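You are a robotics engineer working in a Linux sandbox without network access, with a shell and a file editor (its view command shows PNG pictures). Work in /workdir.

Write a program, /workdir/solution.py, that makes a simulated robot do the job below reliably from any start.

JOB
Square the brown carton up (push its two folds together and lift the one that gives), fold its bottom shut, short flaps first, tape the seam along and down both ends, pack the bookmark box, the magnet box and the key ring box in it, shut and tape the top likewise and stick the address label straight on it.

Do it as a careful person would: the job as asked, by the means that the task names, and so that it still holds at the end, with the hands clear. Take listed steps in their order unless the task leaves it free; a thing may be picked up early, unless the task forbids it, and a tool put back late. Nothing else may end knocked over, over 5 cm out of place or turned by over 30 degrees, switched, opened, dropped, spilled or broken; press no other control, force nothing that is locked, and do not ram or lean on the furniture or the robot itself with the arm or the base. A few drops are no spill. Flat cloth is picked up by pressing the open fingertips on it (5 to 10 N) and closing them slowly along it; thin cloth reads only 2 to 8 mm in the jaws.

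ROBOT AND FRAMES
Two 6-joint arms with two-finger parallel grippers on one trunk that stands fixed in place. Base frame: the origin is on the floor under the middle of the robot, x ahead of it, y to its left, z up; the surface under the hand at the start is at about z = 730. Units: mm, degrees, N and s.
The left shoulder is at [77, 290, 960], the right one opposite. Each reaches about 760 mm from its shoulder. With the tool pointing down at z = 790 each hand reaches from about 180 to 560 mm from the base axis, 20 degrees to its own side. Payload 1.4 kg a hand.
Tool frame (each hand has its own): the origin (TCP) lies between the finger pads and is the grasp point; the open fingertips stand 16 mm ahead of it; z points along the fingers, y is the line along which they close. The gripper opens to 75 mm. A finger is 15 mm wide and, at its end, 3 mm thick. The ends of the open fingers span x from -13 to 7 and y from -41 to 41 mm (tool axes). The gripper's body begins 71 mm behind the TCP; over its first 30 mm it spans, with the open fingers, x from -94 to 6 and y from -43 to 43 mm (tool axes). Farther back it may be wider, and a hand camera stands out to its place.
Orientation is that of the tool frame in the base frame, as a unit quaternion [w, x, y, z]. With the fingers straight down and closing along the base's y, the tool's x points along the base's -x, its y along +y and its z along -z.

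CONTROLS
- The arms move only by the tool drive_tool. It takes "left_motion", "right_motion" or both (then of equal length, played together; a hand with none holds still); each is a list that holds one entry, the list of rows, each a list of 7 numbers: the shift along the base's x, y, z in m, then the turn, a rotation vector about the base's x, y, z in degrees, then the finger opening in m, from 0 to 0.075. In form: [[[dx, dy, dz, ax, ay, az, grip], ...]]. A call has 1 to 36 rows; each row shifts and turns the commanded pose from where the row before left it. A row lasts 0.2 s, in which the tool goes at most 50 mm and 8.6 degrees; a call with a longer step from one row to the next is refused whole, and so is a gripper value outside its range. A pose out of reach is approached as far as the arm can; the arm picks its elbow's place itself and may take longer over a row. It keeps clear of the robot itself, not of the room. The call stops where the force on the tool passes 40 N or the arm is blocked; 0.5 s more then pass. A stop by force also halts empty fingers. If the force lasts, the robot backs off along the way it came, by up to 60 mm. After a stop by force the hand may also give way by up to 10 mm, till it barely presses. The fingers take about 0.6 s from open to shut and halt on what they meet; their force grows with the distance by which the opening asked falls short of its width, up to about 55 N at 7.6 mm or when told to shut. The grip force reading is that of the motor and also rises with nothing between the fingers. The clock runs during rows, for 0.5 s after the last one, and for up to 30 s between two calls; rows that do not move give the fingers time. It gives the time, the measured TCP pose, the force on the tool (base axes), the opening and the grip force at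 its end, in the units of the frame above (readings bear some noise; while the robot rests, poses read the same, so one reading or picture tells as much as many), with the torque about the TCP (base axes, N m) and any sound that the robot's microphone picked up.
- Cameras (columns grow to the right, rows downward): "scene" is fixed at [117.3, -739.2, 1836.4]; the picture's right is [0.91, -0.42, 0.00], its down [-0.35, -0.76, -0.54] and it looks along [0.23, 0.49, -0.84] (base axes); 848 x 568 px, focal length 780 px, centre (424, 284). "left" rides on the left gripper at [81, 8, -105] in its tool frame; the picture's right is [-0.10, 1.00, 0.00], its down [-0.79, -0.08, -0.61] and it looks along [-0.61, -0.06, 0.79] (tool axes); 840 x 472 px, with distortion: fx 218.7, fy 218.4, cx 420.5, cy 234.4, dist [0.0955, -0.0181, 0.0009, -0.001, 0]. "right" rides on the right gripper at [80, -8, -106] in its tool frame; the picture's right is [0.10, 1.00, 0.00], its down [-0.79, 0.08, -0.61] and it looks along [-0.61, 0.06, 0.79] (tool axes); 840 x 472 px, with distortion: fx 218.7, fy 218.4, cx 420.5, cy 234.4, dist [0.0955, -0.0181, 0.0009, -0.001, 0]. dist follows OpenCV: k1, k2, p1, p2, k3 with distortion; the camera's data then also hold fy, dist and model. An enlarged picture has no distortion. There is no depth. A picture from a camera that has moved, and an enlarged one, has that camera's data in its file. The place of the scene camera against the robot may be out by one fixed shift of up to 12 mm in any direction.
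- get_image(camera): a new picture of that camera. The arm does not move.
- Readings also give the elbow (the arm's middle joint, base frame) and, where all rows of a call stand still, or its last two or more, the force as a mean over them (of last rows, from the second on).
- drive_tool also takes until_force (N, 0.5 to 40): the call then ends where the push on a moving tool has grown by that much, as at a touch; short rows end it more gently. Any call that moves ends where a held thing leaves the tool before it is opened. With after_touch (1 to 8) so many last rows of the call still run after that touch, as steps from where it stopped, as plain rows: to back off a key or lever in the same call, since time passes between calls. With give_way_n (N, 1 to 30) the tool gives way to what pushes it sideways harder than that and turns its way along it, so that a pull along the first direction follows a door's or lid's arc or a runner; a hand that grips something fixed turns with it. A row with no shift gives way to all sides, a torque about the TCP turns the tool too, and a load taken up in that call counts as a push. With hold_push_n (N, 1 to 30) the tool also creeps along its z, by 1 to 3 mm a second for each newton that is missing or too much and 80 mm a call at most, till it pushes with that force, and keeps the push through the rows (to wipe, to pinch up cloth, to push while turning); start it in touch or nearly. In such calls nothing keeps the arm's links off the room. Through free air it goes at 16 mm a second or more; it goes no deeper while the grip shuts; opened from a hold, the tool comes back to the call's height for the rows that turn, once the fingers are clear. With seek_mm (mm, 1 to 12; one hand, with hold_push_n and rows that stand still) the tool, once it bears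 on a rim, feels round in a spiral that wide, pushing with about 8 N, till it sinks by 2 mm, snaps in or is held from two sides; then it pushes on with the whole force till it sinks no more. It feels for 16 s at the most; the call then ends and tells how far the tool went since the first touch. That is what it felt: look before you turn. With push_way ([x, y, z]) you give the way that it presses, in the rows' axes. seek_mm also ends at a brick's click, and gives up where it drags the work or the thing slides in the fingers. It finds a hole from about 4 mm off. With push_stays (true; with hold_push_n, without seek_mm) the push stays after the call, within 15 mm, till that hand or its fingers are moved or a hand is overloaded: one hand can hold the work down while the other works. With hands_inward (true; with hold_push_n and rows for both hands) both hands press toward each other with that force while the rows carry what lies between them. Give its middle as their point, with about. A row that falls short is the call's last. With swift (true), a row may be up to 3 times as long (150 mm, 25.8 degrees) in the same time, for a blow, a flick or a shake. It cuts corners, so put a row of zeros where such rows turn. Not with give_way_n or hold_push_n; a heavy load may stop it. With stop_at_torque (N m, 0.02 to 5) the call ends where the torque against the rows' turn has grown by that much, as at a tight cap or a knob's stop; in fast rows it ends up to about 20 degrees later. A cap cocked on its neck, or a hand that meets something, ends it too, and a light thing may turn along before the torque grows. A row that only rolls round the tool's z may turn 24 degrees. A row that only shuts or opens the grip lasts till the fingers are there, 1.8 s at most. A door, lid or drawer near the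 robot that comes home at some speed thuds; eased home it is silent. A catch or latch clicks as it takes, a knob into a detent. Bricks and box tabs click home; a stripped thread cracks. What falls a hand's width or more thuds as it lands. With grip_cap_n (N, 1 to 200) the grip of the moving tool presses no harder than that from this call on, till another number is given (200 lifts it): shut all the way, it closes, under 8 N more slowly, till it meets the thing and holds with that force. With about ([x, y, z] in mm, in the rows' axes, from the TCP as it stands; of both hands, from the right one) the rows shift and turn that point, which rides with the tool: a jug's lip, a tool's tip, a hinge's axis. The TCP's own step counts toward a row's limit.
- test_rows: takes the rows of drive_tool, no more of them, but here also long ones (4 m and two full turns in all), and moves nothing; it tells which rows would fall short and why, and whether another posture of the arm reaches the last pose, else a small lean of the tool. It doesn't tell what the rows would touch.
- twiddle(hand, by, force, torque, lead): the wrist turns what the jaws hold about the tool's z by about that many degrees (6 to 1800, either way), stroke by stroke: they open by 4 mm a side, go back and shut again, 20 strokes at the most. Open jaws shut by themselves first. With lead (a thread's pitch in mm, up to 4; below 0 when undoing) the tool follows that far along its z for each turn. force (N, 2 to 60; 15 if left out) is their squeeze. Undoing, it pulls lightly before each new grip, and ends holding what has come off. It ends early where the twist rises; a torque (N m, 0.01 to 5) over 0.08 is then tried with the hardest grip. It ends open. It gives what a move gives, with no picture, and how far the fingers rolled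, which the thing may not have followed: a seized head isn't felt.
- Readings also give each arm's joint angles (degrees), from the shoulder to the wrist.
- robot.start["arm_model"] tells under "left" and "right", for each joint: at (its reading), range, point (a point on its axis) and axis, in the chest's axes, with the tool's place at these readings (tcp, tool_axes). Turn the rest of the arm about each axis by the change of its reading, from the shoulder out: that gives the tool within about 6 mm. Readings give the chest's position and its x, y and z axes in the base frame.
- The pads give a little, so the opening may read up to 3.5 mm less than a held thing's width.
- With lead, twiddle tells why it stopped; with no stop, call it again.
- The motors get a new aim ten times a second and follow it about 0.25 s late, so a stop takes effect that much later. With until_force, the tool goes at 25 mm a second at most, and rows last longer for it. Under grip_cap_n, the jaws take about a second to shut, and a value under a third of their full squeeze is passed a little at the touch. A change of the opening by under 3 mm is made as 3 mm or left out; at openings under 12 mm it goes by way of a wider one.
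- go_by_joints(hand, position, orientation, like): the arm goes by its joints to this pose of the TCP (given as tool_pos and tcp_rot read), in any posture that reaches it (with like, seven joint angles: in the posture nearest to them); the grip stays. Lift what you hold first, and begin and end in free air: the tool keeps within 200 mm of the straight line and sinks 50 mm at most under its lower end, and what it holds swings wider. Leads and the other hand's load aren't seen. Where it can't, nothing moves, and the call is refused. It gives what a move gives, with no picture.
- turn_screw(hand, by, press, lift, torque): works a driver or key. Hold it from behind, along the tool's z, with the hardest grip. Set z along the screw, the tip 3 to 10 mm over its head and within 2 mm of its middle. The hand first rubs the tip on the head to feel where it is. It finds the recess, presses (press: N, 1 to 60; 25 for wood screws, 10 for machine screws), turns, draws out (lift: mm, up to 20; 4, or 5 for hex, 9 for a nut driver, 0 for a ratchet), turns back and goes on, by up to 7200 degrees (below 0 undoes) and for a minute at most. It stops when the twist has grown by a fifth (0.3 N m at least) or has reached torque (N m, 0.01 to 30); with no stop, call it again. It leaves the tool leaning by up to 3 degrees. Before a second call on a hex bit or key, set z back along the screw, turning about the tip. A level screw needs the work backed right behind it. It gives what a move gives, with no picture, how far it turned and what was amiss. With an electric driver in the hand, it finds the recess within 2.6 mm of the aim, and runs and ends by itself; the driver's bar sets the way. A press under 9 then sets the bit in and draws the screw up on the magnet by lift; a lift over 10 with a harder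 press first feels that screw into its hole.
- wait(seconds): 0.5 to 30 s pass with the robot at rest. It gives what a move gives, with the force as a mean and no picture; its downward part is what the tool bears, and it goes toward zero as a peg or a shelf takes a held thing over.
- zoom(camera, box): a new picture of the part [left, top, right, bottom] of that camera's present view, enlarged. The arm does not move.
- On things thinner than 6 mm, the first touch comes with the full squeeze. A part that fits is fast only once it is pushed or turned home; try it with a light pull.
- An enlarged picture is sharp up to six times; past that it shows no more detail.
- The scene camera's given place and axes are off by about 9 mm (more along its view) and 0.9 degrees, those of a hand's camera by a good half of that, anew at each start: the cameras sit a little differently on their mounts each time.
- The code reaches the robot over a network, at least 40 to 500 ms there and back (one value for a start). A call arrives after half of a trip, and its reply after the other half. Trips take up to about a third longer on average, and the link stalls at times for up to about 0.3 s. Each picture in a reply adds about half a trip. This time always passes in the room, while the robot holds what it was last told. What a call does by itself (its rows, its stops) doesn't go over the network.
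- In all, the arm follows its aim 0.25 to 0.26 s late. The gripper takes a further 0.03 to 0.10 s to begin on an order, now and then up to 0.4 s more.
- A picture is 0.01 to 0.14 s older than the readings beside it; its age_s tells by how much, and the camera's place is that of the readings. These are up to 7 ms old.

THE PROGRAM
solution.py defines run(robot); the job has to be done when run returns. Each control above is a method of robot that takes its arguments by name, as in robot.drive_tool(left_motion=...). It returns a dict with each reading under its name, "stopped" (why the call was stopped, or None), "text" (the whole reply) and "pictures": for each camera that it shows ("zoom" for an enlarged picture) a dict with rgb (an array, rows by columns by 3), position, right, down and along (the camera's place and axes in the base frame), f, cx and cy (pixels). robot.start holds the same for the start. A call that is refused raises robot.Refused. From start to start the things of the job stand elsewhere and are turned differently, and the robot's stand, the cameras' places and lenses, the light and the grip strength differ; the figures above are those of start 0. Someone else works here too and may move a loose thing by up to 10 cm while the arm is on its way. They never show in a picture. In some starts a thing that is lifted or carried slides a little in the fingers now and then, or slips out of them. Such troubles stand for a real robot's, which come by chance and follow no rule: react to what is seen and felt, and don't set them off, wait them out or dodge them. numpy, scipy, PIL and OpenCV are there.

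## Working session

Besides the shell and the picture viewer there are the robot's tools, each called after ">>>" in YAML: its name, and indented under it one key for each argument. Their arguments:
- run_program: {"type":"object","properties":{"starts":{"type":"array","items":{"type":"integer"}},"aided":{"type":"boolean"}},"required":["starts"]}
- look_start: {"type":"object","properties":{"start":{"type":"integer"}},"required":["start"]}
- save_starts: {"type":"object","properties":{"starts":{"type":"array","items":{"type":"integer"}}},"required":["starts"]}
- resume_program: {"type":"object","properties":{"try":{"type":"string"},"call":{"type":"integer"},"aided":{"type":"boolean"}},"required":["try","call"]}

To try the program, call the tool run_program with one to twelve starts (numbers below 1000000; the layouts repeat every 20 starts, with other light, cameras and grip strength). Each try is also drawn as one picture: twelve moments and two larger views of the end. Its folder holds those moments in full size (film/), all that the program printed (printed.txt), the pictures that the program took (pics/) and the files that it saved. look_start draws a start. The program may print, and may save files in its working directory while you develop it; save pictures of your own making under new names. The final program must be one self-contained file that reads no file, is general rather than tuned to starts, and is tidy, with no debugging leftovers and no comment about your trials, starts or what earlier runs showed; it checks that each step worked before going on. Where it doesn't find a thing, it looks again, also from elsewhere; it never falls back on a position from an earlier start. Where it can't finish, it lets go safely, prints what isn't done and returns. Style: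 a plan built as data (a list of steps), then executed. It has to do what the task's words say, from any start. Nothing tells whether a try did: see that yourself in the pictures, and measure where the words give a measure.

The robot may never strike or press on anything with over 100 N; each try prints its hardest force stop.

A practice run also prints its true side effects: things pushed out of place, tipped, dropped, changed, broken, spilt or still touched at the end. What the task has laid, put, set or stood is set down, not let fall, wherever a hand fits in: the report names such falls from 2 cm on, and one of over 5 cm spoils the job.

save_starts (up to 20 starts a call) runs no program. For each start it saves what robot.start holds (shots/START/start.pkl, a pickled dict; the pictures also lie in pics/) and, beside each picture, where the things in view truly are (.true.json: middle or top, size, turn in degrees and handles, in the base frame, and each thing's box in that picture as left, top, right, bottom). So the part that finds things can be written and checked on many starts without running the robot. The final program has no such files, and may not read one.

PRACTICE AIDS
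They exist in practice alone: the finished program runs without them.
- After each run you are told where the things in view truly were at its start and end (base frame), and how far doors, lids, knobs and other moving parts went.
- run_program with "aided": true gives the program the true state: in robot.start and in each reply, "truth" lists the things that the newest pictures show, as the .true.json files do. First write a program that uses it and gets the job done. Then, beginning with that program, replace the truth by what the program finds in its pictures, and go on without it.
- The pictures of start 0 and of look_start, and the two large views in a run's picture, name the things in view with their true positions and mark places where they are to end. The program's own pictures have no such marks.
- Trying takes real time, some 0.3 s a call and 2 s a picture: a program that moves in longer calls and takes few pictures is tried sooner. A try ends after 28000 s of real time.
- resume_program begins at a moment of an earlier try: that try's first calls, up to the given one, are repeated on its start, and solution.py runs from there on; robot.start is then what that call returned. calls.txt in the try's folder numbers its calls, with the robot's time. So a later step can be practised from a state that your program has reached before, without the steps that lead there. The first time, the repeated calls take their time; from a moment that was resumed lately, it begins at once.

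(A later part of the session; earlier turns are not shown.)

```bash
cd /workdir/dev; X=zzz ./T 090_start9 7 | head -40 | cut -c1-170; sed -n '1,/^def near_press/p' ../fin/i_fold.py; sed -n '/^def long_moments/,/^def press_near/p' ../fin/i_fold.py; sed -n '/^def fold_longs/,$p' ../fin/i_fold.py
```

```text
== 7 fold the bottom's long flaps
#252 park/t R[202,-502,1024] F[0,-1,1] g75 
#253 approach/t L[466,67,980] F[1,0,0] g50 
  see carton p61 m0.95/1232 [378,-81,861] y-1 err[-9,-1,0]~6 sh90 fl[-3,66,2,66] 
#255 pinch_long/m L[463,43,977] F[-2,1,0] g50 
#256 pinch_long/s L[465,44,977] F[0,0,0] g50 
#257 pinch_long/m L[464,-9,964] F[0,0,0] g50 
#258 pinch_long/g L[464,-9,963] F[-1,0,0] g3 c[382,-75,862] w87 b:67,66,-2,-2
#259 draw_by_far_flap/m L[413,-9,965] F[1,0,2] g3 c[398,-115,862] w87 b:67,66,-2,-1
#260 bend_far/t R[358,-151,1028] F[-1,0,-2] g75 
  see carton p63 m0.72/2224 [394,-114,861] y41 err[-3,0,-1]~1 sh86 fl[-3,64,2,68] 
#263 bend_far/m R[365,-138,945] F[-2,-1,0] g75 
#264 bend_far/s R[367,-138,943] F[-2,-1,2] g75 
#265 bend_far/m R[372,-143,904] F[1,-2,4] g75 c[398,-114,861] w88 b:92,94,-2,-1
#266 bend_long/m L[383,-34,952] F[0,2,1] g3 c[396,-116,862] w88 b:93,95,-2,41
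#267 bend_far/m L[373,-44,932] F[0,0,2] g3 R[475,-160,947] F[0,-1,1] g0 c[396,-118,862] w88 b:88,89,-2,68
#268 bend_far/m R[474,-161,932] F[1,1,4] g0 c[396,-118,861] w88 b:88,89,-2,69
#269 bend_far/g L[373,-43,930] F[0,0,1] g22 c[395,-117,861] w88 b:88,89,-2,70
#270 bend_far/m L[335,-13,944] F[0,-2,-2] g42 c[395,-118,861] w88 b:88,89,-2,70
#271 press_far/m R[470,-163,910] F[-2,-1,13] g0 d[-7,-12,-15] c[395,-117,861] w88 b:90,90,-2,90
#272 approach/t L[244,-59,999] F[0,2,-1] g50 c[395,-117,861] w88 b:90,90,-2,90
  see carton p64 m0.84/1232 [396,-118,861] y42 err[1,-2,0]~1 sh86 fl[90,88,-2,107] 
#274 pinch_long/m L[247,-78,988] F[0,0,0] g50 c[396,-117,861] w88 b:90,90,-2,90
#275 pinch_long/s L[247,-79,988] F[0,0,0] g50 
#276 pinch_long/m L[280,-111,958] F[-1,1,0] g50 
#277 pinch_long/g L[280,-112,957] F[0,1,0] g3 c[396,-117,861] w88 b:90,90,-3,90
#278 bend_long/m L[301,-94,949] F[-2,3,2] g3 c[396,-117,862] w88 b:90,90,38,90
#279 leave_long/g L[301,-94,949] F[0,1,0] g34 c[396,-117,861] w88 b:90,90,30,90
#280 leave_long/m L[285,-47,972] F[1,-2,0] g34 
#281 approach/t L[316,-86,1025] F[0,2,-1] g40 
  see carton p65 m0.80/1296 [394,-118,861] y42 err[-2,-1,0]~2 sh86 fl[90,88,31,107] 
#283 press_near/m L[313,-84,992] F[0,-1,1] g40 
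#284 press_near/s L[315,-85,993] F[-1,2,0] g40 
#285 press_near/s L[314,-86,992] F[0,0,0] g40 
#286 press_near/m L[346,-58,914] F[-2,1,13] g40 d[-8,12,-15] c[396,-117,861] w88 b:90,90,90,90
#287 press_near/m L[346,-57,914] F[0,0,9] g40 d[-12,19,-19] 
#288 press_near/m L[345,-56,913] F[1,-1,13] g40 d[-17,25,-24] 
#289 press_near/m R[472,-162,984] F[-3,-1,-1] g0 
#290 fold_longs/t R[424,-253,1028] F[-1,-1,0] g75 c[397,-116,861] w88 b:90,90,90,90
  see carton p67 m0.72/3616 [398,-118,861] y42 err[2,-2,0]~2 sh84 fl[90,88,89,107] 


# ---------------------------------------------------------------- folding the flaps

SHEAR_PEAK, SHORT_PEAK = 140, 137  # card springs back: so far are the walls and the short flaps bent


def short_pinch(carton, lift=0.0, grip=0.0):
    """Both hands on the short flaps of the upright carton."""
    return {hand: Aim(carton.on_flap(hand, 0, 58, 10 * SIDE[hand]) + lift * UP, leaning(carton.yaw + carton.shear - 90, 30), grip)
            for hand in HANDS}


def over_shorts(carton):
    return {hand: replace(aim.back(50), rotation=ry(-8) @ aim.rotation) for hand, aim in short_pinch(carton, 15, 75.0).items()}


def short_push(carton, angle, lift, up=0):
    """The fingers of both hands on the short flaps. At first their slanting edges bear down too, which steadies the carton."""
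    tilt, lean = np.interp(angle, (0, 22, 45), (8, 19, 30)), np.interp(angle, (22, 60), (20, 12))
    return {hand: tip_at(carton.on_flap(hand, angle, 60, -6 * SIDE[hand], lift) + up * UP,
                         rz(carton.yaw) @ ry(-lean) @ leaning(-90 * SIDE[hand], tilt)) for hand in HANDS}


def bent(carton, shear):
    """The carton at another shear, turned so that both hands have an easy reach."""
    return replace(carton, shear=shear).placed(carton.centre, carton.yaw - 0.6 * (shear - 90))


def folding_ease(job, carton, floor):
    moments = [over_shorts(carton), short_pinch(carton), short_push(carton, 0, 40, 45), short_push(carton, 0, 40), short_push(carton, SHORT_PEAK, 3)]
    if carton.under < 45:
        moments.append(short_pinch(bent(carton, SHEAR_PEAK), 8))
    return carton_ease(job, moments, [carton], floor)


def folding_place(job):
    square = replace(job.carton, shear=90.0)
    spots = nearest_first(both_ways(20, 3), both_ways(25, 3), both_ways(8, 1))
    return choose((square.placed(vec(380 + x, -80 + y, 0), yaw) for x, y, yaw in spots),
                  lambda place, floor: folding_ease(job, place, floor), "fold the short flaps", enough=20)


def carry(job, target, peak=None):
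    """Takes the upright carton to the target by its short flaps, on the way bending it to a peak shear."""
    rig = job.rig
    job.approach(CARTON, over_shorts(job.carton), ["shear", *SIDES])
    rig.settle(*HANDS)
    rig.move(short_pinch(job.carton, 0, 75.0), speed=15)
    rig.grip(HANDS, 0.0)
    way = [job.carton, *between(job.carton, target, 2)]
    if peak:
        way += [bent(target, shear) for shear in (90 + (peak - 90) * share for share in (0.5, 1, 0.5))] + [target]
    rig.move(*(short_pinch(place, 8) for place in way), speed=15)
    rig.move(short_pinch(target), speed=5)
    job.carton = target
    rig.grip(HANDS, 70.0)
    rig.move(over_shorts(target), loose=True)
    if not job.glance(CARTON, HANDS, SIDES, {"shear": 18}):
        job.find(CARTON, LEFT, SIDES, {"shear": 30})


def set_square(job):
    """Sets the upright carton before the robot, bending it until it stays square."""
    peak = SHEAR_PEAK
    for _ in range(3):
        carry(job, folding_place(job), peak)
        if abs(job.carton.shear - 90) < 5:
            return
        peak = SHEAR_PEAK if job.carton.shear < 90 else 165 - job.carton.shear
    raise Trouble("the carton does not stay square")


def fold_shorts(job):
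    """Folds both short flaps in, so far that they stay nearly flat."""
    rig, job.sealed = job.rig, False
    if abs(job.carton.shear - 90) > 8:
        set_square(job)
    job.approach(CARTON, short_push(job.carton, 0, 40, 45), ["shear", *SIDES])
    carton = job.carton
    rig.settle(*HANDS)
    rig.move(short_push(carton, 0, 40), short_push(carton, 0, 20))
    rig.move(*(short_push(carton, angle, 3) for angle in (10, 22, 35)), speed=8, loose=True)
    job.carton = carton.folded(left=35, right=35)
    if not job.glance(CARTON, HANDS, ["shear", *SIDES]) or abs(job.carton.shear - 90) > 12:
        rig.move(short_push(carton, 0, 40), short_push(carton, 0, 40, 45), loose=True)
        job.carton = carton
        raise Trouble("the carton gives way instead of its flaps")
    rig.move(*(short_push(carton, angle, 3) for angle in np.linspace(45, SHORT_PEAK, 9)), speed=8, loose=True)
    rig.move(short_push(carton, 90, 5), short_push(carton, 70, 5), short_push(carton, 70, 5, 75), speed=10, loose=True)
    job.carton = carton.folded(left=72, right=72)
    if not job.glance(CARTON, HANDS, ["shear", *SIDES]):
        job.find(CARTON, LEFT, ["shear", "far", "near"], {"left": 72, "right": 72})
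    if min(map(job.carton.flap, HANDS)) < 55:
        raise Trouble("the short flaps have not stayed in")


def long_pinch(carton, side, angle, grip=0.0, lift=0.0):
    """The left hand on the left end of a long flap; on the far one it lies low, to pass beside the near one."""
    sign, tilt = (1, 76 if carton.under < 45 else 70) if side == "far" else (-1, 58)
    return Aim(carton.on_flap(side, angle, 58, 88 * sign, lift), carton.rotation @ ry(-sign * angle) @ leaning(-90, tilt), grip)


def far_peak(carton):
    """How far the left hand can take the far flap."""
    return 70 if carton.under < 45 else 62


def shorts_hold(carton, up=0):
    """The open right hand with a fingertip on each short flap."""
    return tip_at(carton.at(-35 - 0.15 * max(0, up - 40), 0, 42 + up), carton.rotation @ leaning(0, 15 + max(0, up - 40) / 9), 75.0)


def far_press(carton, angle, lift, force=0.0):
    """The right fingertips on the far flap, near its right end, which leaves room for the left hand."""
    c, s = cos_sin(angle)
    rotation = carton.rotation @ ry(-np.interp(angle, (70, 90), (22, 14))) @ leaning(-90)
    return tip_at(carton.on_flap("far", angle, 56, -80, lift), rotation).pushing(carton.rotation @ (-force * c, 0, -force * s))


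def near_press(carton, angle, lift, force=0.0):
def long_moments(carton):
    peak = far_peak(carton)
    pinches = [long_pinch(carton, side, angle, 30.0).back(back) for side, angle, back in
               (("far", 0, 0), ("far", peak, 0), ("far", peak, 55), ("near", 0, 70), ("near", 68, 0), ("near", 38, 55))]
    others = [shorts_hold(carton, 125), shorts_hold(carton), far_press(carton, peak, 5).up(65), far_press(carton, 90, 2)]
    return [{LEFT: aim} for aim in pinches + [near_press(carton, 36, 20).up(45)]] + [{RIGHT: aim} for aim in others]


def pinch_long(job, side, leeway=18):
    rig = job.rig
    job.approach(CARTON, {LEFT: long_pinch(job.carton, side, job.carton.flap(side), 50.0).back(70)}, SIDES, leeway)
    aim = long_pinch(job.carton, side, job.carton.flap(side), 50.0)
    rig.move({LEFT: aim.back(55)})
    rig.settle(LEFT)
    rig.move({LEFT: aim}, speed=15)
    rig.grip([LEFT], 0.0)
    if rig[LEFT].gap() < 1.5:
        raise Trouble(f"the {side} flap is not between the fingers")


def bend_long(job, carton, side, *angles):
    least = job.carton.flap(side)
    job.rig.move(*({LEFT: long_pinch(carton, side, max(angle, least))} for angle in angles), turn=5)
    job.carton = job.carton.folded(**{side: angles[-1]})


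def leave_long(job, opening):
    job.rig.grip([LEFT], opening)
    job.rig.move({LEFT: job.rig[LEFT].aim.back(55)}, loose=True)


def draw_by_far_flap(job, place):
    job.park(RIGHT)
    pinch_long(job, "far")
    way = between(job.carton, place, 5)
    job.rig.move(*({LEFT: long_pinch(stage, "far", job.carton.flap("far"))} for stage in way), speed=12, turn=4)
    job.carton = job.carton.placed(place.centre, place.yaw)


def bend_far(job, place):
    """Draws the carton to its place and bends the far flap over the short ones, until the right hand can take it over."""
    rig, peak = job.rig, far_peak(place)
    draw_by_far_flap(job, place)
    rig.travel({RIGHT: shorts_hold(job.carton, 125)})
    if rig[LEFT].gap() < 1.5:
        raise Trouble("the far flap has slipped from the fingers")
    job.glance(CARTON, HANDS, ["shear", "left", "right"])
    carton = job.carton
    rig.move({RIGHT: shorts_hold(carton, 40)})
    rig.settle(RIGHT)
    rig.move({RIGHT: shorts_hold(carton)}, speed=10)
    bend_long(job, place, "far", 10, 20, 30, 42)
    rig.move({RIGHT: shorts_hold(carton, 115)}, {LEFT: long_pinch(place, "far", 54)},
             {LEFT: long_pinch(place, "far", peak), RIGHT: far_press(carton, peak, 5).up(65)},
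             {RIGHT: far_press(carton, peak, 5).up(10)}, loose=True)
    rig.move({RIGHT: far_press(carton, peak, 2)}, {RIGHT: far_press(carton, peak, 2, 4)}, speed=5, loose=True)
    rig.grip([LEFT], 22.0)
    opened = [long_pinch(place, "far", peak, 22 + 2 * lift, lift) for lift in (5, 10)]
    rig.move(*({LEFT: aim} for aim in (*opened, opened[-1].back(50))), loose=True)
    job.carton = carton.folded(far=peak, left=88, right=88)


def catch_far(job):
    """Brings the right hand onto a far flap that has been bent before."""
    if taping_ease(job, job.carton, 2) <= 2:
        draw_by_far_flap(job, taping_place(job))
        leave_long(job, 30.0)
    job.park(LEFT)
    job.approach(CARTON, {RIGHT: far_press(job.carton, job.carton.flap("far"), 5).up(60)}, ["far", "near"])
    job.rig.settle(RIGHT)
    job.rig.move({RIGHT: far_press(job.carton, job.carton.flap("far"), 5).up(10)})


def press_far(job):
    rig, carton = job.rig, job.carton
    way = [far_press(carton, angle, 2, np.interp(angle, (55, 68, 90), (0, 4, 7))) for angle in np.linspace(carton.flap("far"), 90, 5)]
    rig.move(*({RIGHT: aim} for aim in (*way[1:], far_press(carton, 90, 2, 12))), speed=8)
    job.carton = carton.folded(far=90, left=90, right=90)
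    if rig[RIGHT].here().point[2] > carton.at(0, 0, 62)[2]:
        raise Trouble("the far flap does not go down")


def bend_near(job):
    pinch_long(job, "near", leeway=35)
    bend_long(job, job.carton, "near", 10, 20, 30, 42, 54, 68, 54, 38)
    leave_long(job, 34.0)
    job.carton = job.carton.folded(near=30)


def press_near(job):
def fold_longs(job):
    """Folds both long flaps down where the carton can be taped, and keeps the left hand on them."""
    if job.carton.flap("far") > 40:
        catch_far(job)
    else:
        bend_far(job, taping_place(job))
    press_far(job)
    if job.carton.flap("near") < 25:
        bend_near(job)
    press_near(job)
    job.rig.travel({RIGHT: shorts_hold(job.carton, 125).moved(job.carton.rotation @ (-20, -120, 0))})
    if not job.glance(CARTON, HANDS, ["shear", "far", "near"]) or min(job.carton.flap("far"), job.carton.flap("near")) < 78:
        raise Trouble("the long flaps are not held down")
    job.holding = True
```

```bash
cd /workdir/dev; cat dry3.py; python3 - <<'E'
from off import *
for s in range(20):
    fs=sorted(f for f in glob.glob('/workdir/runs/*/state01*') if int(f.split('/')[3].split('start')[1])%20==s)
    if not fs: builtins.print(s,'none'); continue
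    job=undump(open(fs[-1],'rb').read()); T=job.things
    builtins.print(s,fs[-1].split('/')[3][:3],*[f'{n[:4]} {T[n].centre[0]:.0f},{T[n].centre[1]:.0f},{T[n].yaw:.0f}'.ljust(18) for n in ('table','leaflet',FEEDER,CARTON,GUN)])
E
```

```text
"""dry3.py FIRST LAST LAYOUTS... : plans steps on a mock from the surveyed state"""
import sys; sys.path.insert(0,'/workdir/dev')
from off import *
import time,traceback,io
mod.DRY=True; mod.print=print=builtins.print
class Mock:
    class Refused(Exception): pass
    def __init__(s,job): s.job=job; s.rows=0; s.calls=0; s.n=0; s.pics=0; s.truth={}
    def drive_tool(s,**k):
        rig=s.job.rig; r={**rig[LEFT].reading,**rig[RIGHT].reading,'stopped':None,'text':''}; s.calls+=1
        for h in HANDS:
            if h+'_motion' not in k: continue
            rows=k[h+'_motion'][0]; p,R=rig[h].sent; s.rows+=len(rows); assert 0<len(rows)<=36
            if k.get('until_force') in (4,5,6): rows=rows[:max(1,len(rows)//2)]; r['stopped']="as much as was asked; on the row's line"
            for w in rows:
                assert norm(w[:3])<.0501 and norm(w[3:6])<8.61 and 0<=w[6]<=.075,w
                p=p+np.array(w[:3])*1000; R=spin(w[3:6])@R; r[h+'_finger_gap']=w[6]*1000
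            if r[h+'_finger_gap']==0:
                f=sys._getframe(); r[h+'_finger_gap']=rig[h].gap() if rig[h].cargo is not None else 3
                while f:
                    if f.f_code.co_name=='pick_box': r[h+'_finger_gap']=BOXES[f.f_locals['name']][0][1]-2
                    if f.f_code.co_name=='pick_gun': r[h+'_finger_gap']=22
                    f=f.f_back
            q,m=inverse(h,p,R); x,y,z,w=Rotation.from_matrix(R).as_quat()
            r.update({h+'_tool_pos':p,h+'_tcp_rot':[w,x,y,z],h+'_joint angles':np.insert(q,2,0)})
        return r
    def wait(s,**k): return {**s.job.rig[LEFT].reading,**s.job.rig[RIGHT].reading,'stopped':None,'text':''}
class NoView:
    def __init__(s,rig,hand): rig.robot.pics+=1
mod.View=NoView; mod.locate=lambda t,*a,**k: Fit(t,1,1000); mod.refine=mod.locate; Job.accept=mod._accept; Job.sight_load=mod._sight; Rig.settle=lambda *a:None
def _roll(job,stops):
    for stop in stops: job.rig.move({RIGHT: roller_aim(job.rig[RIGHT].cargo, job.carton, stop)}, speed=8, turn=4)
mod.bare=lambda *a:0; mod.roll=_roll; mod.climb=lambda job:_roll(job,[Stop(-125,15,2,RIGHT_END,3.5)])
_choose=mod.choose; CH=[]
def choose(options,score,what,enough=25,least=2):
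    t=time.process_time(); o,m=best(options,score,enough)
    if not what.startswith('look') or m<least: CH.append(f'{"".join(w[0] for w in what.split())}:{m:.0f}'+(f'@{o.centre[0]:.0f},{o.centre[1]:.0f},{o.yaw:.0f}' if isinstance(o,Thing) else f'={o}' if isinstance(o,(int,float)) else '')+(f'({time.process_time()-t:.0f}s)' if time.process_time()-t>4 else ''))
    if m<least: raise Trouble('no room to '+what)
    return o
mod.choose=choose
def surveyed(n):
    f=sorted(g for g in glob.glob('/workdir/runs/*/state01_*.pkl') if int(g.split('start')[1].split('/')[0])%20==n and int(g.split('/')[3][:3])>=72)
    if f: return undump(open(f[-1],'rb').read())
    job=obj('072_start6','state01'); T=true_things(n); th=job.things
    if os.path.exists(f'/tmp/off/things{n}.pkl'):
        L=undump(open(f'/tmp/off/things{n}.pkl','rb').read())
        for t in L:
            name={Feeder:FEEDER,Carton:CARTON,Gun:GUN,Table:'table',Leaflet:'leaflet'}.get(type(t)) or next(k for k in BOXES if BOXES[k][0]==tuple(t.size))
            th[name]=t
        return job
if __name__=='__main__':
  first,last=int(sys.argv[1]),int(sys.argv[2])
  for n in map(int,sys.argv[3:] or range(20)):
    job=surveyed(n) if first==1 else undump(open(f'/tmp/off/dry{n}_{first}.pkl','rb').read()) if os.path.exists(f'/tmp/off/dry{n}_{first}.pkl') else None
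    if job is None: continue
    m=job.rig.robot=Mock(upgrade(job)); CH.clear(); t=time.process_time(); res='ok'
    for k in range(first,last+1):
        if os.path.exists(f'/tmp/off/dry{n}_{k+1}.pkl'): os.remove(f'/tmp/off/dry{n}_{k+1}.pkl')
    for k in range(first,last+1):
        try: PLAN[k].action(job,*PLAN[k].arguments)
        except Exception as e:
            res=f'FAIL {k} {e!r:.90} '+' '.join(f'{f.name}:{f.lineno}' for f in traceback.extract_tb(e.__traceback__)[1:][-4:]); job.rig.robot=None; dump(job,f'/tmp/off/fail{n}.pkl'); break
        job.rig.robot=None; dump(job,f'/tmp/off/dry{n}_{k+1}.pkl'); job.rig.robot=m
    print(n,res,f'{m.calls}c {m.pics}p {time.process_time()-t:.0f}s',*(CH if os.environ.get('V') or res!='ok' else []),flush=True)
0 090 tabl 246,312,0     leaf 632,-204,1    labe 690,127,-20   cart 395,-217,15   tape 519,-544,22  
1 none
2 089 tabl 249,259,-0    leaf 671,-378,3    labe 668,41,29     cart 451,-208,-11  tape 471,-527,6   
3 082 tabl 150,259,-0    leaf 579,-329,7    labe 546,80,3      cart 390,-267,-7   tape 345,-547,26  
4 088 tabl 148,211,-0    leaf 540,-413,4    labe 552,66,13     cart 361,-286,-12  tape 340,-662,20  
5 none
6 089 tabl 149,260,-0    leaf 533,-257,-8   labe 527,66,-6     cart 283,-272,-5   tape 471,-600,2   
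7 089 tabl 250,357,-0    leaf 677,-258,9    labe 691,110,-4    cart 444,-172,3    tape 432,-502,4   
8 090 tabl 248,355,-0    leaf 713,-134,-3   labe 648,188,-24   cart 366,-137,9    tape 525,-515,24  
9 090 tabl 149,214,-0    leaf 564,-305,6    labe 556,4,3       cart 406,-288,7    tape 349,-599,-7  
10 090 tabl 200,308,-0    leaf 680,-232,-0   labe 574,119,-0    cart 398,-202,-0   tape 430,-529,10  
11 090 tabl 299,257,-0    leaf 781,-283,-0   labe 673,67,-0     cart 498,-253,0    tape 528,-579,10  
12 089 tabl 297,211,0     leaf 749,-317,1    labe 705,21,-30    cart 458,-296,0    tape 502,-611,4   
13 090 tabl 252,257,-0    leaf 706,-205,-5   labe 607,120,4     cart 464,-243,-2   tape 504,-584,1   
14 090 tabl 249,211,-0    leaf 729,-329,-0   labe 623,22,-0     cart 449,-299,-0   tape 479,-626,9   
15 none
16 090 tabl 199,209,-0    leaf 643,-224,-8   labe 591,67,21     cart 390,-329,5    tape 466,-603,10  
17 072 tabl 241,262,-0    leaf 698,-304,-6   labe 665,41,37     cart 478,-274,13   tape 445,-582,17  
18 none
19 none
```

```bash
cd /workdir/dev; ./bld stop=9; V=1 python3 dry3.py 1 9 9
```

```text
9 ok 204c 45p 9s lttgr:41@320,-620,35 mttg:64 otc:12@404,-190,8 stc:59 stc:78 stcu:15 stcu:15 ftsf:36@380,-80,0 ttc:16@395,-100,41
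```

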